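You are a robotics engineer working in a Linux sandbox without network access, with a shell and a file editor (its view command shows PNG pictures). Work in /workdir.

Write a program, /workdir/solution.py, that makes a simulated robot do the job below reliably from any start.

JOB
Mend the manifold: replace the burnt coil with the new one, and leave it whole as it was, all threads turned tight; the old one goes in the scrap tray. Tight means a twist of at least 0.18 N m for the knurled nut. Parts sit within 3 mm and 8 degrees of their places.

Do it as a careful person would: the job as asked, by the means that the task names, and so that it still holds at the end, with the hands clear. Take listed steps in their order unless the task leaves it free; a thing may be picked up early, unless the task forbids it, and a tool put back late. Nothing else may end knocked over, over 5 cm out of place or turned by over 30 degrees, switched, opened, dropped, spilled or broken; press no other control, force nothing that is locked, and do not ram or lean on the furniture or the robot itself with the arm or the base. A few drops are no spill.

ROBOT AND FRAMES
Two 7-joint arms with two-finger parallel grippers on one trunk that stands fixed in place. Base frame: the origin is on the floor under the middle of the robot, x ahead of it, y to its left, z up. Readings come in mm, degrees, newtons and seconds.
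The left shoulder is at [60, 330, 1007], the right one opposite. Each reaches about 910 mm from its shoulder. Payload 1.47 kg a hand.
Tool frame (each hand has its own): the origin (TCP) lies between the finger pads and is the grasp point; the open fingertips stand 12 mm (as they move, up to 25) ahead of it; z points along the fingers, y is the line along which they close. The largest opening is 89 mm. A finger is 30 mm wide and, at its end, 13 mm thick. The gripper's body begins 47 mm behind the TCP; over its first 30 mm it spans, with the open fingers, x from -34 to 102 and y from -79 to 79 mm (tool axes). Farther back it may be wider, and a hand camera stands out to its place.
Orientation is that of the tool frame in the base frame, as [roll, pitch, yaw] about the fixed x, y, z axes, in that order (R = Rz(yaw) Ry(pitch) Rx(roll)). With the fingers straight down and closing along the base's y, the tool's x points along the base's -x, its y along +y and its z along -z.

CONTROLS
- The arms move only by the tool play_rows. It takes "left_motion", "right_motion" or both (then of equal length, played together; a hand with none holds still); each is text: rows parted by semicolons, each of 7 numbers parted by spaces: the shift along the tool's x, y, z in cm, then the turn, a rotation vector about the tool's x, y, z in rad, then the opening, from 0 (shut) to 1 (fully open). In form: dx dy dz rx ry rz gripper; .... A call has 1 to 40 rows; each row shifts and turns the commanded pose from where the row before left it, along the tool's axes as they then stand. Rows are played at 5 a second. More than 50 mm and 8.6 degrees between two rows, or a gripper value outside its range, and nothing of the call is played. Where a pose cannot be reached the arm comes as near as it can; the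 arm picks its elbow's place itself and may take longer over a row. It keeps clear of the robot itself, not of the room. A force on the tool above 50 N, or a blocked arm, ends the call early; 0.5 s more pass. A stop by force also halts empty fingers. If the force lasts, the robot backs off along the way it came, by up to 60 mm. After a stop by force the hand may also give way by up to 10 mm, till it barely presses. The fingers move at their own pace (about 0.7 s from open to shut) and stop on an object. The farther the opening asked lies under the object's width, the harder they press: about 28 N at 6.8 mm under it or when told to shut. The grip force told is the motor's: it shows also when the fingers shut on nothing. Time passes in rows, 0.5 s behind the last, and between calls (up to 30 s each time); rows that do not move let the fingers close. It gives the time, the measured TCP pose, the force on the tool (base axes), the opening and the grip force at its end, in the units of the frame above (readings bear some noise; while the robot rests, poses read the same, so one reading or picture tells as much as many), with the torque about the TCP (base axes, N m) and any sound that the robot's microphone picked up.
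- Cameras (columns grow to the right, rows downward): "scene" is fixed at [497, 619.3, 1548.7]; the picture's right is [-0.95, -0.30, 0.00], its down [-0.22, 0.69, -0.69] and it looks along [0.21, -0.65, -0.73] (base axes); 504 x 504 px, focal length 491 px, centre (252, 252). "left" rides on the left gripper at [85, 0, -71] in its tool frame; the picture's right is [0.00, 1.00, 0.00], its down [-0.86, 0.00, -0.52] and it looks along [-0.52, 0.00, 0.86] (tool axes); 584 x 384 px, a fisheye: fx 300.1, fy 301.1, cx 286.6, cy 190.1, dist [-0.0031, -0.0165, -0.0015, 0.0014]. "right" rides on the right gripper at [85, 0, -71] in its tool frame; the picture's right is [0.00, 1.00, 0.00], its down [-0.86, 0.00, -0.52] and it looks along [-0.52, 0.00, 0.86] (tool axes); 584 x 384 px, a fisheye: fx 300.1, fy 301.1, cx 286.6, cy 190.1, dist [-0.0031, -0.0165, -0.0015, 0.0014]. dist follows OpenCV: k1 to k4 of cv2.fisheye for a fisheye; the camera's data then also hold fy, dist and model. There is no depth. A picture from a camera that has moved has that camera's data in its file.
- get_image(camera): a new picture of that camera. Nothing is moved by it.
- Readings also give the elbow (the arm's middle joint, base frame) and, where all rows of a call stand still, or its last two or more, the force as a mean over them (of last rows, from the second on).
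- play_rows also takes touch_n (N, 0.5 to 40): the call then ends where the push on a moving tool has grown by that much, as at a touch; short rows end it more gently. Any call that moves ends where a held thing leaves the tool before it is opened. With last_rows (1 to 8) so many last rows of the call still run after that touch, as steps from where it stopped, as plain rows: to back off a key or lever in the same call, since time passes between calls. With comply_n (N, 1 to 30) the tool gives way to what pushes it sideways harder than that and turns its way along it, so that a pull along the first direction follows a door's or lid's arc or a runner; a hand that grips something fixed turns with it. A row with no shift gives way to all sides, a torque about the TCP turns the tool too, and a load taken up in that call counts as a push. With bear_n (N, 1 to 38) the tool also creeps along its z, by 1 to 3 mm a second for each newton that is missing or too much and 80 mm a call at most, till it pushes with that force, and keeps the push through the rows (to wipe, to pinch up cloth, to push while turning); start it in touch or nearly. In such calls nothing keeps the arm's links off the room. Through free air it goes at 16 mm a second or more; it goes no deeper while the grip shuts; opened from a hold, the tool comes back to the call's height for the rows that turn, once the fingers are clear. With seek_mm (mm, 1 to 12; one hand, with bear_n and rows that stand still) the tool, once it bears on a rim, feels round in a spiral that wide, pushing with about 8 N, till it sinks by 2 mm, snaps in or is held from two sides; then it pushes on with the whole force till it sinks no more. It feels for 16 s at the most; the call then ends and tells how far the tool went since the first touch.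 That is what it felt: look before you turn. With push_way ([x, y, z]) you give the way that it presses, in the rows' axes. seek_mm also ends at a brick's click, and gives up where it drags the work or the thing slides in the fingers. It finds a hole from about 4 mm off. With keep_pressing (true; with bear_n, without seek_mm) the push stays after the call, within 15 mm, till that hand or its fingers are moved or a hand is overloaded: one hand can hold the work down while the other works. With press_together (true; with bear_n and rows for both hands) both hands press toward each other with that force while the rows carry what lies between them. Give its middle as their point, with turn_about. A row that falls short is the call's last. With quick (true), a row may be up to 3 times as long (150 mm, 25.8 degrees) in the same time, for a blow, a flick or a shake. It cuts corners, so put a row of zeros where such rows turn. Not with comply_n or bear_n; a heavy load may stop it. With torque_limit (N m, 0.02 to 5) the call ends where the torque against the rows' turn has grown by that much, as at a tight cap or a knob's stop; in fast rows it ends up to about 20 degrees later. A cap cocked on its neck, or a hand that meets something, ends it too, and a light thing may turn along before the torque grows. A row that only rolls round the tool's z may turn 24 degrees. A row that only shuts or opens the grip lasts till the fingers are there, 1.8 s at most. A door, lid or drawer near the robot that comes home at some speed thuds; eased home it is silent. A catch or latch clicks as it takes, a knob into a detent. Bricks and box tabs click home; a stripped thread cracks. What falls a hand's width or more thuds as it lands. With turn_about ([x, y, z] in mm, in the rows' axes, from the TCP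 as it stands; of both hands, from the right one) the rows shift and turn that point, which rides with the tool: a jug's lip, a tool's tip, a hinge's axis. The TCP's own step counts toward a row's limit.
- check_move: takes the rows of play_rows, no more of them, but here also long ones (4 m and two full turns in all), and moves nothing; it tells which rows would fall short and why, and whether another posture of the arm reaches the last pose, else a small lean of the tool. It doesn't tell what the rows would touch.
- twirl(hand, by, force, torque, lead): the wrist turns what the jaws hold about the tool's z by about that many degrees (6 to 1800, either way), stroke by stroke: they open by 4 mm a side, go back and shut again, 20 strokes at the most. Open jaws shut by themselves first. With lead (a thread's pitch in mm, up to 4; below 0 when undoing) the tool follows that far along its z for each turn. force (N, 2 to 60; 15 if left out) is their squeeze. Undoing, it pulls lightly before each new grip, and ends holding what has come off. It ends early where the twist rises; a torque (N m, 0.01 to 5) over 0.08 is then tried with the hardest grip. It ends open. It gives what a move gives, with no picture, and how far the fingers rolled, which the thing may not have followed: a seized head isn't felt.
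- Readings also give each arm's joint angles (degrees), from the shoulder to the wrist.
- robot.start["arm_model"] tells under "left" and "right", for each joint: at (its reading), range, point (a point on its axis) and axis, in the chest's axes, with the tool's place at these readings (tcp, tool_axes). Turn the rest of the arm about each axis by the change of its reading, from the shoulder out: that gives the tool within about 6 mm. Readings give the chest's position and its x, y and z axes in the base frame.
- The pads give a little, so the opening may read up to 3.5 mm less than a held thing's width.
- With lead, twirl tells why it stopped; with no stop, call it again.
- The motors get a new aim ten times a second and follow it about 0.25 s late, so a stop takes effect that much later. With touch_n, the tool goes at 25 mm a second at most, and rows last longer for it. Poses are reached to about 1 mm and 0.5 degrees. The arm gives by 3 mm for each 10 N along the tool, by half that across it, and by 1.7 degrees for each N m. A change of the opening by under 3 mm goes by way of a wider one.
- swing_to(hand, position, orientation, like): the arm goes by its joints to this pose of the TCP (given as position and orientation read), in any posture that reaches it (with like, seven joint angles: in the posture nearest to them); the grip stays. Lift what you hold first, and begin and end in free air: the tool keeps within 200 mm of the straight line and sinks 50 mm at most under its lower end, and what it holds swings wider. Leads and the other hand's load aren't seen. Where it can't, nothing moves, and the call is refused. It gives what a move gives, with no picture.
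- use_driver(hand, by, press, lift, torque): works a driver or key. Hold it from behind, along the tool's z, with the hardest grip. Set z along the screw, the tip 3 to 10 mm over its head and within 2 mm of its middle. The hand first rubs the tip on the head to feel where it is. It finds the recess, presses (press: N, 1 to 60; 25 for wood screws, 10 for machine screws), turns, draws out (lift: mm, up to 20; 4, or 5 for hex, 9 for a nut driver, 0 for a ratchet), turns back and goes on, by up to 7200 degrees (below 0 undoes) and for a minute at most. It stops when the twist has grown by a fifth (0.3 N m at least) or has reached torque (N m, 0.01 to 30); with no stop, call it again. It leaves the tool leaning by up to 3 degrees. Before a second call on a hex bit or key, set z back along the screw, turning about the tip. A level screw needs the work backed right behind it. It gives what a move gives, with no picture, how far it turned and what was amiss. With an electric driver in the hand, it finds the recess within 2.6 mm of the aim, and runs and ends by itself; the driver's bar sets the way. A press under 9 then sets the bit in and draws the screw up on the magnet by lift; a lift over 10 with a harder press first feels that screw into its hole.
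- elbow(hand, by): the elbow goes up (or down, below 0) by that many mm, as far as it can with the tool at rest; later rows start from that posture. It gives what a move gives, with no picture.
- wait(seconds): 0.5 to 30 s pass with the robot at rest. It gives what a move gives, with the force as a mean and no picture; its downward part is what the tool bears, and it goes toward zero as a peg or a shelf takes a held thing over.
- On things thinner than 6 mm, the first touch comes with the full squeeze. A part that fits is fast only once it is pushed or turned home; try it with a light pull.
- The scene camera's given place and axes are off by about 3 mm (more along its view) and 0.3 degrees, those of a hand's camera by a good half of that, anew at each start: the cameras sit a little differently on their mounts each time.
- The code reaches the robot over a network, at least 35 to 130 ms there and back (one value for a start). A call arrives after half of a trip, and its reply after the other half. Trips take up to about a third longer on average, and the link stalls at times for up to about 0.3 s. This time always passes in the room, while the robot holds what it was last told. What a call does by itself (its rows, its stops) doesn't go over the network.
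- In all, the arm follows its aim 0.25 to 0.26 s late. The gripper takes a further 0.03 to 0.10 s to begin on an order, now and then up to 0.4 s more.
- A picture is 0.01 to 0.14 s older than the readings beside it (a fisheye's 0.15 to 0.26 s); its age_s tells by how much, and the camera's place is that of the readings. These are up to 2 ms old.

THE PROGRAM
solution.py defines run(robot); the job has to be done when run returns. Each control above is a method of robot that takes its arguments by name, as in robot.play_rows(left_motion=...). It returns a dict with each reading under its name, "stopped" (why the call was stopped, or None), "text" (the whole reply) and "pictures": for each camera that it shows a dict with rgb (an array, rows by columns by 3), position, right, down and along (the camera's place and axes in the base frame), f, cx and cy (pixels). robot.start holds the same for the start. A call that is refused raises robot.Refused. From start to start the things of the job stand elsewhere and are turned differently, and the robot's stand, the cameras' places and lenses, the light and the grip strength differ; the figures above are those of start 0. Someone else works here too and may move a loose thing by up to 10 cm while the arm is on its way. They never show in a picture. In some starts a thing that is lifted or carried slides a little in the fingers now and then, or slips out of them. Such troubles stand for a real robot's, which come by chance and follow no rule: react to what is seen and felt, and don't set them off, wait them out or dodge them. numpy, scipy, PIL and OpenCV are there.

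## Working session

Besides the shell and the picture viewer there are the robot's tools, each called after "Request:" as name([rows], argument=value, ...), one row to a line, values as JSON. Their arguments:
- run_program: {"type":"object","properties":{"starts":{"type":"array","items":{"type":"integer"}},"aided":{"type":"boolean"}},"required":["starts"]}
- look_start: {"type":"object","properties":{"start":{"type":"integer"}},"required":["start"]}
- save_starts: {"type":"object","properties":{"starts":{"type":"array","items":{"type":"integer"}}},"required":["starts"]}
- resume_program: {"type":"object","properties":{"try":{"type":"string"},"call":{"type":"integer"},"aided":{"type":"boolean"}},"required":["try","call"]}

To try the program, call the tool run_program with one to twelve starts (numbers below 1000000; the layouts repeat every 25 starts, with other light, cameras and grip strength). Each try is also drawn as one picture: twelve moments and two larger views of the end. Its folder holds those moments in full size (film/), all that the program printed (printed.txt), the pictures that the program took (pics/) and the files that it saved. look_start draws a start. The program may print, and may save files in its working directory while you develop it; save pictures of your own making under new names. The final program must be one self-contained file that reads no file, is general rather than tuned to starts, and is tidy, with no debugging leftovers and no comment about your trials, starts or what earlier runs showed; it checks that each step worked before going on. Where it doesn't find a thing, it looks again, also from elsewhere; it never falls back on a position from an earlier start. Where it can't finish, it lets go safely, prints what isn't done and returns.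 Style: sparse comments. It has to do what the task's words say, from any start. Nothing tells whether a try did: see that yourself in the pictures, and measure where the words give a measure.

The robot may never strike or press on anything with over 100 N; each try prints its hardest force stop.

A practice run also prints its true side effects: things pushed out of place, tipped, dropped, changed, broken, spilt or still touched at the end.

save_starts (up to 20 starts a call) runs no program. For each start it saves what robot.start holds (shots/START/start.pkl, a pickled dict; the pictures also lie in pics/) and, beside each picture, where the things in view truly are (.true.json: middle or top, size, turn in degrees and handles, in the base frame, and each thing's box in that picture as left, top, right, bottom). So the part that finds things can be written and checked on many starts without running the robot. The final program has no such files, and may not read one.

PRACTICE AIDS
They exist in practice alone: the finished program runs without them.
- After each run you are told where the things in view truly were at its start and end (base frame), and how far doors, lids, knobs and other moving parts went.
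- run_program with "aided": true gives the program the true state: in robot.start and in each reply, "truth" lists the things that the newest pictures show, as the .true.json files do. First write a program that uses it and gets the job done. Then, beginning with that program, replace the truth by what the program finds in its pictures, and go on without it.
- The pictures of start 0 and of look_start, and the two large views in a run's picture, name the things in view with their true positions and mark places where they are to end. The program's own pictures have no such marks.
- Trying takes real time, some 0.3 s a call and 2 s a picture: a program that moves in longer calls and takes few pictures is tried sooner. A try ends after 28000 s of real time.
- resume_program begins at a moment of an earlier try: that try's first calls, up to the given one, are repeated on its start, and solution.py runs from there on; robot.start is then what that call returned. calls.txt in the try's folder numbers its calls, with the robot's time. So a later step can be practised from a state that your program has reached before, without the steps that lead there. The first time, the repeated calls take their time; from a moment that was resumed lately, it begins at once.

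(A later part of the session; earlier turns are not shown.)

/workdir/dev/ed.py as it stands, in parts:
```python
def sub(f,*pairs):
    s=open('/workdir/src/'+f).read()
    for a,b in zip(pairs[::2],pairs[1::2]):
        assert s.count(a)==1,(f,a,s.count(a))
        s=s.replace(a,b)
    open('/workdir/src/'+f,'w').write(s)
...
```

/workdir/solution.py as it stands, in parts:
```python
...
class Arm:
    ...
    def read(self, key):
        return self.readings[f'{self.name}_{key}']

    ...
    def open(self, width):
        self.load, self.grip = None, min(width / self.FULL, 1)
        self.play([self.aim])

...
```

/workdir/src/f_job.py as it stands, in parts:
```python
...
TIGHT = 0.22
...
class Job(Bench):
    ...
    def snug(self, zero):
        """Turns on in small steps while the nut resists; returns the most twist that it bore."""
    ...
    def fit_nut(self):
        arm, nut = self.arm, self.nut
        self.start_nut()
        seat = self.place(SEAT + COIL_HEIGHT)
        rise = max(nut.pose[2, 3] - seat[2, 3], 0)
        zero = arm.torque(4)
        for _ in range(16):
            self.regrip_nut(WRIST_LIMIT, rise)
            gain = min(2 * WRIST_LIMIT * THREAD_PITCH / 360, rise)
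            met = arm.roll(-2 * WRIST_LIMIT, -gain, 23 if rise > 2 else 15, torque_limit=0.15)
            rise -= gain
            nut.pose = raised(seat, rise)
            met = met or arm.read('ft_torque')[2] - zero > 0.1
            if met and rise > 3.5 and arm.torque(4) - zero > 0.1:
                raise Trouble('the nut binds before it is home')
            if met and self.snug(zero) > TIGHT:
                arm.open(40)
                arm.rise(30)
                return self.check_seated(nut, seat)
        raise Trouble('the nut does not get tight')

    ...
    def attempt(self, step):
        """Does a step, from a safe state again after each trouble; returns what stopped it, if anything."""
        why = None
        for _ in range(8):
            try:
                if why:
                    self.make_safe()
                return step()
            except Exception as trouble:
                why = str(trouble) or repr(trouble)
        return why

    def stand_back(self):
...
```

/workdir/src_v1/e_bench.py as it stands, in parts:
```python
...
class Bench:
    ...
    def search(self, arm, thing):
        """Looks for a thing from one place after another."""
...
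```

```bash
cd /workdir && dev/build final && cp solution.py dev/final_045.py && python3 - <<'E'
import ast,re,collections
src=open('solution.py').read()
print('long', [i+1 for i,l in enumerate(src.split('\n')) if len(l)>110])
t=ast.parse(src)
names=collections.Counter(re.findall(r'[A-Za-z_]\w*',src))
defs=[n.name for n in ast.walk(t) if isinstance(n,(ast.FunctionDef,ast.ClassDef))]
defs+=[x.id for n in t.body if isinstance(n,ast.Assign) for x in ast.walk(n.targets[0]) if isinstance(x,ast.Name)]
print('unused',[d for d in defs if names[d]<2])
print([l for l in src.split('\n') if re.search(r'open\(|print\(|truth|pickle|imwrite',l) and 'arm.open' not in l and 'hand.open' not in l])
E
python3 -m pyflakes solution.py 2>&1 | head; cat src/b_vision.py
```

```text
1616 solution.py
long []
unused []
['    def open(self, width):', '    def footprint(self, half_length, half_width):', '        known = (Ground.blur(seen.astype(np.float32), 4) > 0.5) | self.footprint(130, 75)', '        score *= (Ground.distance(self.surface) < 10) & ~self.footprint(100, 45)', '        thing, busy = arm.load, self.footprint(125, 70)', "        print('Not done: ' + '; '.join(undone) + '.' if undone else 'The manifold is mended.')"]
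python3.13: No module named pyflakes


# Pictures

def ramp(values, low, high):
    return np.clip((values - low) / (high - low), 0, 1).astype(np.float32)


def sample(image, pixels):
    flat = pixels.reshape(-1, pixels.shape[-2], 2).astype(np.float32)
    return cv2.remap(image, flat, None, cv2.INTER_LINEAR).reshape(pixels.shape[:-1])


class View:
    """A picture with its camera's model. `mount` is that camera's shared mounting error."""

    def __init__(self, picture, mount, opening=None):
        u, _, vt = np.linalg.svd(np.array([picture[k] for k in ('right', 'down', 'along')]).T)
        self.given = shift(*picture['position'])
        self.given[:3, :3] = u @ vt
        self.mount = mount
        self.focal = np.array([picture['f'], picture.get('fy', picture['f'])])
        self.centre = np.array([picture['cx'], picture['cy']])
        self.lens = picture['dist'] if picture.get('model') == 'fisheye' else None
        self.read_colours(np.asarray(picture['rgb'], np.float32))
        self.opening, self.fingers = opening, np.zeros_like(self.usable)
        if opening is not None:
            self.mask_gripper()

    def read_colours(self, rgb):
        """Balances the picture on the green mat, then makes edge and colour class maps."""
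        rgb = cv2.GaussianBlur(rgb, (0, 0), 0.7) + 4
        r, g, b = cv2.split(rgb)
        rows, columns = np.indices(g.shape)
        corner = np.hypot(columns - self.centre[0], rows - self.centre[1]) > g.shape[1] / 2
        self.usable = 1 - (corner & (cv2.erode(g, np.ones((7, 7))) < 10)).astype(np.float32)
        self.usable[[0, 1, -2, -1]] = self.usable[:, [0, 1, -2, -1]] = 0
        green = (g > 1.08 * r) & (g > 1.03 * b) & (g > 50)
        mat = np.median(rgb[green], axis=0) if green.sum() > 2000 else np.array([125, 150, 130])
        r, g, b = cv2.split((rgb / mat * [0.77, 1, 0.86]).astype(np.float32))
        value = np.maximum(np.maximum(r, g), b)
        warm, cold = np.log(r / g), np.log(b / g)
        self.edges = {
            'blue': (b - (r + g) / 2) / (value + 0.5),
            'brass': ((r + g) / 2 - b) / (value + 0.5),
            'red': (r - g) / (value + 0.5),
            'dark': -0.5 * np.log(value + 0.4),
            'pale': (r + b) - 1.5 * g,
        }
        self.edges['brown'] = 0.6 * self.edges['dark'] - 0.35 * np.minimum(np.abs(warm - 0.25), 0.5)
        self.classes = {
            'blue': ramp(cold, 0.1, 0.3) * ramp(warm, 0.1, 0) * ramp(warm + cold, -0.6, -0.4),
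            'brass': ramp(cold, -0.3, -0.42) * ramp(warm, 0.4, 0.3) * ramp(warm, -0.15, -0.05),
            'red': ramp(warm, 0.35, 0.55) * ramp(cold, -0.35, -0.2),
            'dark': ramp(value, 0.45, 0.35) * ramp(np.abs(cold), 0.3, 0.2),
            'brown': ramp(np.abs(warm - 0.26), 0.3, 0.22) * ramp(cold, 0.03, -0.05) * ramp(value, 0.8, 0.6),
            'mat': ramp(np.hypot(warm + 0.26, cold + 0.15), 0.17, 0.11) * ramp(value, 0.3, 0.4),
        }
        # Polished brass glares white.
        glare = cv2.dilate(cv2.blur(self.classes['brass'], (3, 3)), np.ones((45, 45))) > 0.6
        glare = glare * ramp(np.minimum(r, g), 1.05, 1.45)
        self.classes['shiny'] = np.maximum(self.classes['brass'], glare)
        self.edges['shiny'] = np.maximum(self.edges['brass'], 0.35 * glare - 0.03)

    def mask_gripper(self):
        tool = self.given @ inv(HAND_CAMERA)
        for low, high in finger_boxes(self.opening):
            points = self.project(apply(tool, block(low, high, 12)))
            cv2.fillConvexPoly(self.fingers, cv2.convexHull(points.astype(np.int32)), 1)
        self.usable[-22:] = 0

    def hide(self, colour, points):
        """Takes that colour out of the picture where the points are."""
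        cv2.fillConvexPoly(self.classes[colour], cv2.convexHull(self.project(points).astype(np.int32)), 0)

    def sees(self, points, pixels):
        """Whether the pixels show these points; the fingers hide nothing that is between them."""
        seen = sample(self.usable, pixels)
        if self.opening is not None:
            aside = np.abs(apply(HAND_CAMERA @ inv(self.given), points)[..., 1]) > self.opening / 2 + 3
            seen = seen * (1 - aside * sample(self.fingers, pixels))
        return seen

    @property
    def pose(self):
        return self.given @ nudge(self.mount)

    def project(self, points, pose=None):
        local = apply(inv(self.pose if pose is None else pose), points)
        if self.lens is None:
            return local[..., :2] / np.maximum(local[..., 2:], 1) * self.focal + self.centre
        radius = np.maximum(norm(local[..., :2], axis=-1, keepdims=True), 1e-9)
        angle = np.minimum(np.arctan2(radius, local[..., 2:]), 1.5)
        bent = angle * np.polyval([*self.lens[::-1], 1], angle ** 2)
        return local[..., :2] / radius * bent * self.focal + self.centre

    def magnification(self, point):
        return self.focal[0] / norm(self.given[:3, 3] - point)

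    def shows(self, colour, points):
        """How far the points have that colour, and whether they are in the picture."""
        pixels = self.project(points)
        seen = self.sees(points, pixels)
        return sample(self.classes[colour], pixels) * seen, seen


class Solid:
    """The outline of a convex body."""

    def __init__(self, colour, *faces, spacing=2.5):
        self.colour, self.spacing = colour, spacing
        self.corners = np.vstack(faces)
        hull = ConvexHull(self.corners)
        self.planes = hull.equations
        self.links = np.array([(face, other, *np.delete(hull.simplices[face], k))
                               for face, others in enumerate(hull.neighbors)
                               for k, other in enumerate(others) if face < other])

    def outline(self, eye):
        front = self.planes[:, :3] @ eye + self.planes[:, 3] > 0
        rim = self.links[front[self.links[:, 0]] != front[self.links[:, 1]]]
        points, tangents = along(self.corners[rim[:, 2]], self.corners[rim[:, 3]], self.spacing)
        return points, tangents, points - self.corners.mean(0)

    def stands_out(self, pose, view):
        """The share of the outline that has the body's colour within it and not around it."""
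        points, _, outward = self.outline(apply(inv(pose), view.pose[:3, 3]))
        within, around = view.shows(self.colour, apply(pose, [points - 0.2 * outward,
                                                              points + 0.6 * outward]))[0]
        return np.mean(within * (1 - around))


class Ring:
    """The border of a patch of colour, or of a gap in it, on a top face (side 1) or an underside."""

    def __init__(self, colour, corners, side=1, filled=True):
        self.colour, self.side, self.normal = colour, side, UP if filled else -UP
        self.points, self.tangents = along(corners, np.roll(corners, -1, 0), 2.5)

    def outline(self, eye):
        seen = slice(None) if self.side * unit(eye - self.points[0])[2] > 0.25 else slice(0)
        return self.points[seen], self.tangents[seen], np.cross(self.tangents[seen], self.normal)


class Frame:
    """Both sides of a thin bar that runs round a loop."""

    def __init__(self, colour, corners, radius):
        self.colour, self.radius = colour, radius
        self.points, self.tangents = along(corners, np.roll(corners, -1, 0), 5)

    def outline(self, eye):
        out = unit(np.cross(self.tangents, self.points - eye))
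        out = np.vstack([out, -out])
        return np.tile(self.points, (2, 1)) + self.radius * out, np.tile(self.tangents, (2, 1)), out


def match_edges(part, pose, view, search):
    """Pairs the part's outline with the picture's edges within `search` pixels across it."""
    points, tangents, outward = part.outline(apply(inv(pose), view.pose[:3, 3]))
    if not len(points):
        return None
    pixels, ahead, outer = view.project(apply(
        pose, [points, points + 0.1 * tangents, points + 0.1 * unit(outward)]))
    normals = unit((ahead - pixels) @ [[0, 1], [-1, 0]])
    normals *= np.sign(np.sum(normals * (outer - pixels), 1, keepdims=True))
    steps = np.arange(-search - 1.5, search + 1.6, 0.5)
    lines = pixels[:, None] + steps[:, None] * normals[:, None]
    profile = sample(view.edges[part.colour], lines)
    usable = view.sees(apply(pose, points)[:, None], lines) > 0.9
    fall = (profile[:, :-4] - profile[:, 4:]) * (usable[:, :-4] & usable[:, 4:])
    steps, inner = steps[3:-3], fall[:, 1:-1]
    peaks = inner * (inner >= fall[:, :-2]) * (inner > fall[:, 2:])
    best = np.argmax(np.sqrt(np.clip(peaks, 0, 0.3)) * np.exp(-0.5 * (steps / search) ** 2), 1)
    before, top, after = (fall[np.arange(len(fall)), best + k] for k in range(3))
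    offset = steps[best] + 0.25 * (after - before) / np.maximum(2 * top - before - after, 1e-6)
    strength = ramp(peaks[np.arange(len(fall)), best], 0.03, 0.1)
    keep = usable[:, usable.shape[1] // 2]
    offset = np.where(strength > 0, offset, 0)
    target = np.sum(normals * pixels, 1) + offset
    return points[keep], normals[keep], target[keep], strength[keep], offset[keep]


def hits(parts, pose, views, search=2):
    """For each point of the outline, how well an edge bears it out."""
    pairs = filter(None, [match_edges(part, pose, view, search) for part in parts for view in views])
    return np.concatenate([strength * ramp(np.abs(offset), 0.8 * search, 0.5 * search)
                           for *_, strength, offset in pairs])


def portion(found):
    return found.sum() / max(len(found), 20)


def fit(parts, pose, views, spread, searches=(10, 6, 4, 3, 2), calibrate=False, pivot=None):
    """Fits a model to the pictures' edges; returns its pose and the share of edges found.

    `spread` tells how far each of the six coordinates about `pivot` may be off (0 is fixed).
    With `calibrate` the camera's mounting error is fitted too.
    """
    spread = np.array(spread, float)
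    pivot = shift(*pose[:3, 3]) if pivot is None else pivot
    free, local = np.flatnonzero(spread), inv(pivot) @ pose
    mount = views[0].mount
    values = np.r_[np.zeros(len(free)), mount / MOUNT_SPREAD if calibrate else []]

    def posed(values):
        six = np.zeros(6)
        six[free] = values[:len(free)] * spread[free]
        return pivot @ nudge(six) @ local

    def matches(search):
        found = []
        for view in views:
            pairs = [match_edges(part, posed(values), view, search) for part in parts]
            found.append((view, *map(np.concatenate, zip(*filter(None, pairs)))))
        return found

    def errors(values, found, scale):
        if calibrate:
            mount[:] = values[len(free):] * MOUNT_SPREAD
        pose, terms = posed(values), [values]
        for view, points, normals, target, strength, _ in found:
            miss = (np.sum(normals * view.project(apply(pose, points)), 1) - target) / scale
            terms.append(strength * miss / np.sqrt(1 + miss ** 2))
        return np.concatenate(terms)

    for search in searches:
        arguments = matches(search), search / 3
        values = least_squares(errors, values, args=arguments, method='lm', ftol=1e-3).x
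        errors(values, *arguments)
    return posed(values), portion(hits(parts, posed(values), views))


def best_fit(parts, guesses, views, spread, pivot=None, tries=3):
    """Fits the most promising of many first guesses."""
    leading = sorted(guesses, key=lambda pose: portion(hits(parts, pose, views, 5)))[-tries:]
    fits = [fit(parts, pose, views, spread, pivot=pivot) for pose in leading]
    return max(fits, key=lambda item: np.sum(hits(parts, item[0], views) - 0.4))


class Ground:
    """A grid over the space that the arms reach, for maps seen from above."""
    CELL = 4.0
    XS, YS = np.arange(300, 1100, CELL), np.arange(-800, 800, CELL)
    POINTS = np.stack(np.meshgrid(XS, YS, [0.0]), -1)[:, :, 0]

    @classmethod
    def colour(cls, view, colour, height):
        return view.shows(colour, cls.POINTS + height * UP)

    @classmethod
    def blur(cls, image, radius):
        return cv2.GaussianBlur(image, (0, 0), radius / cls.CELL)

    @classmethod
    def cells(cls, points):
        return (points[..., :2] - cls.POINTS[0, 0, :2]) / cls.CELL

    @classmethod
    def distance(cls, mask):
        """How far each cell is from the nearest one of the mask."""
        return cls.CELL * cv2.distanceTransform((~mask).astype(np.uint8), cv2.DIST_L2, 5)

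    @classmethod
    def spots(cls, views, colour, height, radius):
        """How much each cell looks like a lone patch of that colour and size."""
        total, seen = 0, 0.3
        for view in views:
            image, usable = cls.colour(view, colour, height)
            total = total + np.maximum(cls.blur(image, 0.5 * radius) - cls.blur(image, 2 * radius), 0)
            seen = seen + usable
        return total / seen

    @classmethod
    def peak(cls, score):
        where = np.unravel_index(np.argmax(score), score.shape)
        return cls.POINTS[where], score[where]


def spot_manifold(views, tables):
    """Searches for a black handle over a row of brass nuts and blue coils."""
    found = []
    yaws = np.arange(-180, 0, 3)
    steps = np.array([turn(z=yaw)[:3, 0] for yaw in yaws])
    for table in tables:
        handle = Ground.spots(views, 'dark', table + HOOD_SEAT + 100, 14)
        nuts = Ground.spots(views, 'brass', table + SEAT + COIL_HEIGHT + 9, 12)
        coils = Ground.spots(views, 'blue', table + SEAT + COIL_HEIGHT / 2, 18)
        stems = np.sqrt(nuts * coils) + 0.3 * (nuts + coils)
        points = Ground.POINTS.reshape(-1, 1, 3)[np.argsort(handle, axis=None)[-3000:]]
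        a, b, c = (sample(stems, Ground.cells(points + k * STEM_PITCH * steps)) for k in (-1, 0, 1))
        bar = sum(sample(handle, Ground.cells(points + d * steps)) for d in (-20, 0, 20)) / 3
        score = np.cbrt(bar * (a * b + b * c + a * c))
        i, k = np.unravel_index(np.argmax(score), score.shape)
        found.append((shift(*points[i, 0, :2], table) @ turn(z=yaws[k]), score[i, k]))
    return max(found, key=lambda item: item[1])
```

Request:
run_program(starts=[345,346,347,348,349,350,351,352,353,354,355,356])

```text
start 345: the program ran to its end; ended at 446 s after 287 calls; force stops 0; side effects: none; picture: runs/045_start345/film.png
truly, at the start (base frame, mm): coil middle [675.0, 108.0, 812.0], turned -90.0 degrees; new coil middle [543.0, 210.0, 756.0], turned -125.0 degrees; coil middle [675.0, -8.0, 812.0], turned -90.0 degrees; clear hood middle [675.0, 50.0, 819.0], turned -90.0 degrees; knurled nut middle [675.0, 108.0, 834.0], turned -90.0 degrees; knurled nut middle [675.0, 50.0, 834.0], turned -90.0 degrees; knurled nut middle [675.0, -8.0, 834.0], turned -90.0 degrees; burnt coil middle [675.0, 50.0, 812.0], turned -90.0 degrees; scrap tray top [719.0, -196.0, 744.0], turned -81.0 degrees
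truly, at the end (base frame, mm): coil middle [675.0, 108.0, 812.0], turned -90.0 degrees; new coil middle [675.0, 50.0, 812.0], turned -93.0 degrees; coil middle [675.0, -8.0, 812.0], turned -90.0 degrees; clear hood middle [676.0, 51.0, 819.0], turned -90.0 degrees; knurled nut middle [675.0, 108.0, 834.0], turned -90.0 degrees; knurled nut middle [675.0, 50.0, 834.0], turned -90.0 degrees; knurled nut middle [675.0, -8.0, 834.0], turned -90.0 degrees; burnt coil middle [718.0, -197.0, 760.0], turned -90.0 degrees; scrap tray top [719.0, -196.0, 744.0], turned -81.0 degrees
The manifold is mended.

start 346: the program ran to its end; ended at 531 s after 343 calls; force stops 0; side effects: none; picture: runs/045_start346/film.png
truly, at the start (base frame, mm): coil middle [675.0, 208.0, 812.0], turned -90.0 degrees; new coil middle [715.0, 340.0, 756.0], turned -80.0 degrees; coil middle [675.0, 92.0, 812.0], turned -90.0 degrees; clear hood middle [675.0, 150.0, 819.0], turned -90.0 degrees; knurled nut middle [675.0, 208.0, 834.0], turned -90.0 degrees; knurled nut middle [675.0, 150.0, 834.0], turned -90.0 degrees; knurled nut middle [675.0, 92.0, 834.0], turned -90.0 degrees; burnt coil middle [675.0, 150.0, 812.0], turned -90.0 degrees; scrap tray top [599.0, -58.0, 744.0], turned -128.0 degrees; scrap tray middle [599.0, -58.0, 757.0], turned -128.0 degrees
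truly, at the end (base frame, mm): coil middle [675.0, 208.0, 812.0], turned -90.0 degrees; new coil middle [675.0, 150.0, 812.0], turned -91.0 degrees; coil middle [675.0, 92.0, 812.0], turned -90.0 degrees; clear hood middle [676.0, 150.0, 819.0], turned -90.0 degrees; knurled nut middle [675.0, 208.0, 834.0], turned -90.0 degrees; knurled nut middle [675.0, 150.0, 834.0], turned -81.0 degrees; knurled nut middle [675.0, 92.0, 834.0], turned -90.0 degrees; burnt coil middle [603.0, -61.0, 760.0], turned 150.0 degrees; scrap tray top [599.0, -58.0, 744.0], turned -128.0 degrees
The manifold is mended.

start 347: the program ran to its end; ended at 417 s after 260 calls; force stops 0; side effects: none; picture: runs/045_start347/film.png
truly, at the start (base frame, mm): coil middle [725.0, 258.0, 812.0], turned -90.0 degrees; new coil middle [574.0, 475.0, 756.0], turned -161.0 degrees; coil middle [725.0, 142.0, 812.0], turned -90.0 degrees; clear hood middle [725.0, 200.0, 819.0], turned -90.0 degrees; knurled nut middle [725.0, 258.0, 834.0], turned -90.0 degrees; knurled nut middle [725.0, 200.0, 834.0], turned -90.0 degrees; knurled nut middle [725.0, 142.0, 834.0], turned -90.0 degrees; burnt coil middle [725.0, 200.0, 812.0], turned -90.0 degrees; scrap tray top [637.0, -69.0, 744.0], turned -102.0 degrees; scrap tray middle [637.0, -69.0, 757.0], turned -102.0 degrees
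truly, at the end (base frame, mm): coil middle [725.0, 258.0, 812.0], turned -90.0 degrees; new coil middle [724.0, 200.0, 812.0], turned 87.0 degrees; coil middle [725.0, 142.0, 812.0], turned -90.0 degrees; clear hood middle [725.0, 201.0, 819.0], turned -90.0 degrees; knurled nut middle [725.0, 258.0, 834.0], turned -90.0 degrees; knurled nut middle [725.0, 200.0, 834.0], turned 170.0 degrees; knurled nut middle [725.0, 142.0, 834.0], turned -90.0 degrees; burnt coil middle [636.0, -71.0, 760.0], turned -180.0 degrees; scrap tray top [637.0, -69.0, 744.0], turned -102.0 degrees
The manifold is mended.

start 348: the program ran to its end; ended at 447 s after 270 calls; force stops 0; side effects: none; picture: runs/045_start348/film.png
truly, at the start (base frame, mm): coil middle [675.0, 158.0, 812.0], turned -90.0 degrees; new coil middle [722.0, 354.0, 756.0], turned 54.0 degrees; coil middle [675.0, 42.0, 812.0], turned -90.0 degrees; clear hood middle [675.0, 100.0, 819.0], turned -90.0 degrees; knurled nut middle [675.0, 158.0, 834.0], turned -90.0 degrees; knurled nut middle [675.0, 100.0, 834.0], turned -90.0 degrees; knurled nut middle [675.0, 42.0, 834.0], turned -90.0 degrees; burnt coil middle [675.0, 100.0, 812.0], turned -90.0 degrees; scrap tray top [749.0, -187.0, 744.0], turned -54.0 degrees; scrap tray middle [749.0, -187.0, 757.0], turned -54.0 degrees
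truly, at the end (base frame, mm): coil middle [675.0, 158.0, 812.0], turned -90.0 degrees; new coil middle [675.0, 100.0, 812.0], turned 89.0 degrees; coil middle [675.0, 42.0, 812.0], turned -90.0 degrees; clear hood middle [676.0, 99.0, 819.0], turned -90.0 degrees; knurled nut middle [675.0, 158.0, 834.0], turned -90.0 degrees; knurled nut middle [675.0, 100.0, 834.0], turned -152.0 degrees; knurled nut middle [675.0, 42.0, 834.0], turned -90.0 degrees; burnt coil middle [748.0, -187.0, 760.0], turned -60.0 degrees; scrap tray top [749.0, -187.0, 744.0], turned -54.0 degrees
The manifold is mended.

start 349: the program ran to its end; ended at 536 s after 322 calls; force stops 0; side effects: none; picture: runs/045_start349/film.png
truly, at the start (base frame, mm): coil middle [675.0, 108.0, 812.0], turned -90.0 degrees; new coil middle [547.0, -4.0, 756.0], turned -78.0 degrees; coil middle [675.0, -8.0, 812.0], turned -90.0 degrees; clear hood middle [675.0, 50.0, 819.0], turned -90.0 degrees; knurled nut middle [675.0, 108.0, 834.0], turned -90.0 degrees; knurled nut middle [675.0, 50.0, 834.0], turned -90.0 degrees; knurled nut middle [675.0, -8.0, 834.0], turned -90.0 degrees; burnt coil middle [675.0, 50.0, 812.0], turned -90.0 degrees; scrap tray top [664.0, -166.0, 744.0], turned -89.0 degrees; scrap tray middle [664.0, -166.0, 757.0], turned -89.0 degrees
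truly, at the end (base frame, mm): coil middle [675.0, 108.0, 812.0], turned -90.0 degrees; new coil middle [675.0, 50.0, 812.0], turned -93.0 degrees; coil middle [675.0, -8.0, 812.0], turned -90.0 degrees; clear hood middle [674.0, 51.0, 819.0], turned -90.0 degrees; knurled nut middle [675.0, 108.0, 834.0], turned -90.0 degrees; knurled nut middle [675.0, 50.0, 834.0], turned -98.0 degrees; knurled nut middle [675.0, -8.0, 834.0], turned -90.0 degrees; burnt coil middle [674.0, -165.0, 761.0], turned -95.0 degrees; scrap tray top [664.0, -166.0, 744.0], turned -89.0 degrees
The manifold is mended.

start 350: the program ran to its end; ended at 394 s after 251 calls; force stops 0; side effects: none; picture: runs/045_start350/film.png
truly, at the start (base frame, mm): coil middle [725.0, 208.0, 812.0], turned -90.0 degrees; new coil middle [578.0, 136.0, 756.0], turned -35.0 degrees; coil middle [725.0, 92.0, 812.0], turned -90.0 degrees; clear hood middle [725.0, 150.0, 819.0], turned -90.0 degrees; knurled nut middle [725.0, 208.0, 834.0], turned -90.0 degrees; knurled nut middle [725.0, 150.0, 834.0], turned -90.0 degrees; knurled nut middle [725.0, 92.0, 834.0], turned -90.0 degrees; burnt coil middle [725.0, 150.0, 812.0], turned -90.0 degrees; scrap tray top [603.0, -95.0, 744.0], turned -91.0 degrees; scrap tray middle [603.0, -95.0, 757.0], turned -91.0 degrees
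truly, at the end (base frame, mm): coil middle [725.0, 208.0, 812.0], turned -90.0 degrees; new coil middle [725.0, 150.0, 812.0], turned -93.0 degrees; coil middle [725.0, 92.0, 812.0], turned -90.0 degrees; clear hood middle [726.0, 149.0, 819.0], turned -90.0 degrees; knurled nut middle [725.0, 208.0, 834.0], turned -90.0 degrees; knurled nut middle [725.0, 150.0, 834.0], turned 39.0 degrees; knurled nut middle [725.0, 92.0, 834.0], turned -90.0 degrees; burnt coil middle [599.0, -97.0, 760.0], turned -15.0 degrees; scrap tray top [603.0, -95.0, 744.0], turned -91.0 degrees
The manifold is mended.

start 351: the program ran to its end; ended at 421 s after 263 calls; force stops 0; side effects: none; picture: runs/045_start351/film.png
truly, at the start (base frame, mm): coil middle [675.0, 208.0, 812.0], turned -90.0 degrees; new coil middle [724.0, 350.0, 756.0], turned 73.0 degrees; coil middle [675.0, 92.0, 812.0], turned -90.0 degrees; clear hood middle [675.0, 150.0, 819.0], turned -90.0 degrees; knurled nut middle [675.0, 208.0, 834.0], turned -90.0 degrees; knurled nut middle [675.0, 150.0, 834.0], turned -90.0 degrees; knurled nut middle [675.0, 92.0, 834.0], turned -90.0 degrees; burnt coil middle [675.0, 150.0, 812.0], turned -90.0 degrees; scrap tray top [638.0, -126.0, 744.0], turned -60.0 degrees; scrap tray middle [638.0, -126.0, 757.0], turned -60.0 degrees
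truly, at the end (base frame, mm): coil middle [675.0, 208.0, 812.0], turned -90.0 degrees; new coil middle [675.0, 150.0, 812.0], turned 91.0 degrees; coil middle [675.0, 92.0, 812.0], turned -90.0 degrees; clear hood middle [676.0, 150.0, 819.0], turned -90.0 degrees; knurled nut middle [675.0, 208.0, 834.0], turned -90.0 degrees; knurled nut middle [675.0, 150.0, 834.0], turned -161.0 degrees; knurled nut middle [675.0, 92.0, 834.0], turned -90.0 degrees; burnt coil middle [639.0, -130.0, 760.0], turned -165.0 degrees; scrap tray top [638.0, -126.0, 744.0], turned -60.0 degrees
The manifold is mended.

start 352: the program ran to its end; ended at 462 s after 300 calls; force stops 0; side effects: none; picture: runs/045_start352/film.png
truly, at the start (base frame, mm): coil middle [725.0, 208.0, 812.0], turned -90.0 degrees; new coil middle [733.0, 338.0, 756.0], turned 124.0 degrees; coil middle [725.0, 92.0, 812.0], turned -90.0 degrees; clear hood middle [725.0, 150.0, 819.0], turned -90.0 degrees; knurled nut middle [725.0, 208.0, 834.0], turned -90.0 degrees; knurled nut middle [725.0, 150.0, 834.0], turned -90.0 degrees; knurled nut middle [725.0, 92.0, 834.0], turned -90.0 degrees; burnt coil middle [725.0, 150.0, 812.0], turned -90.0 degrees; scrap tray top [719.0, -103.0, 744.0], turned -66.0 degrees
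truly, at the end (base frame, mm): coil middle [725.0, 208.0, 812.0], turned -90.0 degrees; new coil middle [725.0, 150.0, 812.0], turned 91.0 degrees; coil middle [725.0, 92.0, 812.0], turned -90.0 degrees; clear hood middle [726.0, 150.0, 819.0], turned -90.0 degrees; knurled nut middle [725.0, 208.0, 834.0], turned -90.0 degrees; knurled nut middle [725.0, 150.0, 834.0], turned 45.0 degrees; knurled nut middle [725.0, 92.0, 834.0], turned -90.0 degrees; burnt coil middle [721.0, -107.0, 760.0], turned -15.0 degrees; scrap tray top [719.0, -103.0, 744.0], turned -66.0 degrees
The manifold is mended.

start 353: the program ran to its end; ended at 408 s after 253 calls; force stops 0; side effects: none; picture: runs/045_start353/film.png
truly, at the start (base frame, mm): coil middle [675.0, 308.0, 812.0], turned -90.0 degrees; new coil middle [748.0, 466.0, 756.0], turned 102.0 degrees; coil middle [675.0, 192.0, 812.0], turned -90.0 degrees; clear hood middle [675.0, 250.0, 819.0], turned -90.0 degrees; knurled nut middle [675.0, 308.0, 834.0], turned -90.0 degrees; knurled nut middle [675.0, 250.0, 834.0], turned -90.0 degrees; knurled nut middle [675.0, 192.0, 834.0], turned -90.0 degrees; burnt coil middle [675.0, 250.0, 812.0], turned -90.0 degrees; scrap tray top [711.0, 17.0, 744.0], turned -60.0 degrees; scrap tray middle [711.0, 17.0, 757.0], turned -60.0 degrees
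truly, at the end (base frame, mm): coil middle [675.0, 308.0, 812.0], turned -90.0 degrees; new coil middle [675.0, 250.0, 812.0], turned 89.0 degrees; coil middle [675.0, 192.0, 812.0], turned -90.0 degrees; clear hood middle [676.0, 249.0, 819.0], turned -90.0 degrees; knurled nut middle [675.0, 308.0, 834.0], turned -90.0 degrees; knurled nut middle [675.0, 250.0, 834.0], turned -154.0 degrees; knurled nut middle [675.0, 192.0, 834.0], turned -90.0 degrees; burnt coil middle [706.0, 14.0, 760.0], turned -150.0 degrees; scrap tray top [711.0, 17.0, 744.0], turned -60.0 degrees
The manifold is mended.

start 354: the program ran to its end; ended at 583 s after 384 calls; force stops 0; side effects: none; picture: runs/045_start354/film.png
truly, at the start (base frame, mm): coil middle [675.0, 108.0, 812.0], turned -90.0 degrees; new coil middle [577.0, -2.0, 756.0], turned 166.0 degrees; coil middle [675.0, -8.0, 812.0], turned -90.0 degrees; clear hood middle [675.0, 50.0, 819.0], turned -90.0 degrees; knurled nut middle [675.0, 108.0, 834.0], turned -90.0 degrees; knurled nut middle [675.0, 50.0, 834.0], turned -90.0 degrees; knurled nut middle [675.0, -8.0, 834.0], turned -90.0 degrees; burnt coil middle [675.0, 50.0, 812.0], turned -90.0 degrees; scrap tray top [721.0, -255.0, 744.0], turned -73.0 degrees
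truly, at the end (base frame, mm): coil middle [675.0, 108.0, 812.0], turned -90.0 degrees; new coil middle [674.0, 50.0, 812.0], turned 87.0 degrees; coil middle [675.0, -8.0, 812.0], turned -90.0 degrees; clear hood middle [675.0, 49.0, 819.0], turned -90.0 degrees; knurled nut middle [675.0, 108.0, 834.0], turned -90.0 degrees; knurled nut middle [675.0, 50.0, 834.0], turned -145.0 degrees; knurled nut middle [675.0, -8.0, 834.0], turned -90.0 degrees; burnt coil middle [723.0, -258.0, 760.0], turned -91.0 degrees; scrap tray top [721.0, -255.0, 744.0], turned -73.0 degrees
The manifold is mended.

start 355: the program ran to its end; ended at 443 s after 281 calls; force stops 0; side effects: none; picture: runs/045_start355/film.png
truly, at the start (base frame, mm): coil middle [675.0, 108.0, 812.0], turned -90.0 degrees; new coil middle [542.0, 93.0, 756.0], turned 98.0 degrees; coil middle [675.0, -8.0, 812.0], turned -90.0 degrees; clear hood middle [675.0, 50.0, 819.0], turned -90.0 degrees; knurled nut middle [675.0, 108.0, 834.0], turned -90.0 degrees; knurled nut middle [675.0, 50.0, 834.0], turned -90.0 degrees; knurled nut middle [675.0, -8.0, 834.0], turned -90.0 degrees; burnt coil middle [675.0, 50.0, 812.0], turned -90.0 degrees; scrap tray top [685.0, -224.0, 744.0], turned -120.0 degrees
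truly, at the end (base frame, mm): coil middle [675.0, 108.0, 812.0], turned -90.0 degrees; new coil middle [675.0, 50.0, 812.0], turned 87.0 degrees; coil middle [675.0, -8.0, 812.0], turned -90.0 degrees; clear hood middle [675.0, 51.0, 819.0], turned -90.0 degrees; knurled nut middle [675.0, 108.0, 834.0], turned -90.0 degrees; knurled nut middle [675.0, 50.0, 834.0], turned 130.0 degrees; knurled nut middle [675.0, -8.0, 834.0], turned -90.0 degrees; burnt coil middle [686.0, -224.0, 760.0], turned -106.0 degrees; scrap tray top [685.0, -224.0, 744.0], turned -120.0 degrees
The manifold is mended.

start 356: the program ran to its end; ended at 617 s after 410 calls; force stops 0; side effects: none; picture: runs/045_start356/film.png
truly, at the start (base frame, mm): coil middle [675.0, 108.0, 812.0], turned -90.0 degrees; new coil middle [643.0, 332.0, 756.0], turned -46.0 degrees; coil middle [675.0, -8.0, 812.0], turned -90.0 degrees; clear hood middle [675.0, 50.0, 819.0], turned -90.0 degrees; knurled nut middle [675.0, 108.0, 834.0], turned -90.0 degrees; knurled nut middle [675.0, 50.0, 834.0], turned -90.0 degrees; knurled nut middle [675.0, -8.0, 834.0], turned -90.0 degrees; burnt coil middle [675.0, 50.0, 812.0], turned -90.0 degrees; scrap tray top [736.0, -207.0, 744.0], turned -80.0 degrees
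truly, at the end (base frame, mm): coil middle [675.0, 108.0, 812.0], turned -90.0 degrees; new coil middle [676.0, 50.0, 812.0], turned 87.0 degrees; coil middle [675.0, -8.0, 812.0], turned -90.0 degrees; clear hood middle [676.0, 50.0, 819.0], turned -90.0 degrees; knurled nut middle [675.0, 108.0, 834.0], turned -90.0 degrees; knurled nut middle [675.0, 50.0, 834.0], turned -107.0 degrees; knurled nut middle [675.0, -8.0, 834.0], turned -90.0 degrees; burnt coil middle [738.0, -209.0, 760.0], turned -85.0 degrees; scrap tray top [736.0, -207.0, 744.0], turned -80.0 degrees
The manifold is mended.
```

```bash
cd /workdir && ls runs/045_start356 && head -c 1500 runs/045_start356/calls.txt && echo ... && tail -n 30 runs/045_start356/calls.txt | cut -c1-260
```

```text
calls.txt
film
film.png
pics
printed.txt
solution.py
1 7.2 s swing_to
2 11.9 s swing_to
3 16.9 s play_rows
4 17.7 s play_rows
5 17.8 s get_image
6 21.0 s play_rows
7 21.8 s play_rows
8 21.9 s get_image
9 25.9 s play_rows
10 26.6 s play_rows
11 26.7 s get_image
12 31.0 s play_rows
13 31.1 s get_image
14 32.6 s get_image
15 35.7 s play_rows
16 37.8 s play_rows
17 40.6 s play_rows
18 41.9 s play_rows
19 43.7 s play_rows
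20 44.4 s play_rows
21 44.5 s get_image
22 45.7 s play_rows
23 48.1 s play_rows
24 48.9 s play_rows
25 48.9 s get_image
26 50.2 s play_rows
27 51.0 s play_rows
28 51.0 s get_image
29 54.1 s play_rows
30 54.9 s play_rows
31 54.9 s get_image
32 60.6 s play_rows
33 63.1 s play_rows
34 63.9 s play_rows
35 64.0 s get_image
36 65.0 s play_rows
37 66.4 s play_rows
38 71.8 s play_rows
39 72.6 s play_rows
40 72.7 s get_image
41 75.7 s play_rows
42 76.5 s play_rows
43 76.6 s get_image
44 79.6 s play_rows
45 80.4 s play_rows
46 80.5 s get_image
47 82.0 s play_rows
48 83.6 s play_rows
49 85.5 s play_rows
50 86.3 s play_rows
51 89.3 s play_rows
52 90.1 s play_rows
53 91.0 s play_rows
54 94.2 s play_rows
55 95.3 s play_rows
56 96.3 s play_rows
57 99.5 s play_rows
58 100.3 s play_rows
59 101.2 s play_rows
60 105.2 s play_rows
61 106.2 s play_rows
62 108.0 s play_rows
63 111.3 s play_rows
64 112.0 s play_rows
65 113.0 s play_rows
66 116.2 s play_rows
67 117.3 s play_rows
68 118.3 s play_rows
69 121.7 s play_rows
70 122.5 s play_rows
71 123.4 s play_rows
72 126.6 s play_rows
73 127.7 s play_rows
74 128.6 s play_rows
75 131.8 s play...
381 576.0 s play_rows
382 576.8 s play_rows
383 576.8 s get_image
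384 577.7 s play_rows
385 582.7 s play_rows
386 583.5 s play_rows
387 583.5 s get_image
388 584.6 s play_rows
389 587.0 s play_rows
390 587.8 s play_rows
391 587.9 s get_image
392 589.1 s play_rows
393 589.9 s play_rows
394 590.0 s get_image
395 595.9 s play_rows
396 596.6 s play_rows
397 596.7 s get_image
398 598.0 s play_rows
399 603.4 s play_rows
400 604.1 s play_rows
401 604.2 s get_image
402 605.5 s play_rows
403 605.6 s get_image
404 607.1 s play_rows
405 608.3 s play_rows
406 609.1 s play_rows
407 609.2 s get_image
408 610.2 s play_rows
409 611.5 s play_rows
410 616.9 s play_rows
```

View /workdir/runs/045_start356/film.png

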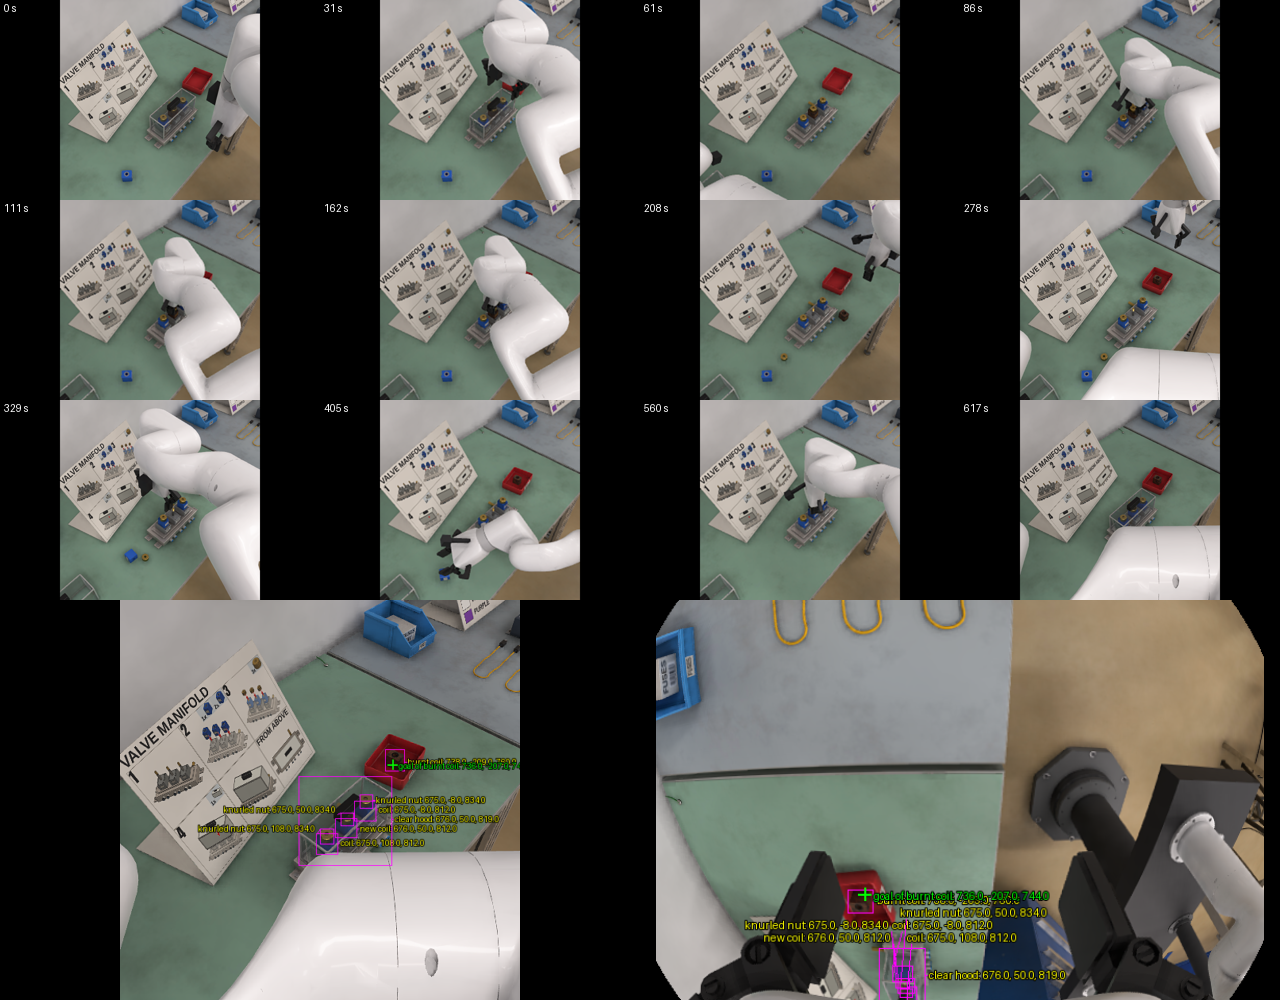

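```bash
cd /workdir && cat > dev/tmp2.py <<'E'
exec(open('/workdir/dev/ed.py').read())
sub('f_job.py', """            if met and self.snug(zero) > TIGHT:
""", """            twist = self.snug(zero) if met else 0
            if twist > TIGHT:
                print(f'The nut is tight at {twist:.2f} N m.')
""", """                why = str(trouble) or repr(trouble)
""", """                why = str(trouble) or repr(trouble)
                print(f'Trouble: {why}.')
""")
E
cat dev/ed.py; python3 dev/tmp2.py && dev/build final && diff dev/final_045.py solution.py; cp solution.py dev/final_046.py
```

```text
def sub(f,*pairs):
    s=open('/workdir/src/'+f).read()
    for a,b in zip(pairs[::2],pairs[1::2]):
        assert s.count(a)==1,(f,a,s.count(a))
        s=s.replace(a,b)
    open('/workdir/src/'+f,'w').write(s)
def between(f,a,b,new):
    s=open('/workdir/src/'+f).read(); i=s.index(a); j=s.index(b,i) if b else len(s)
    open('/workdir/src/'+f,'w').write(s[:i]+new+s[j:])
1619 solution.py
1549c1549,1551
<             if met and self.snug(zero) > TIGHT:
---
>             twist = self.snug(zero) if met else 0
>             if twist > TIGHT:
>                 print(f'The nut is tight at {twist:.2f} N m.')
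1583a1586
>                 print(f'Trouble: {why}.')
```

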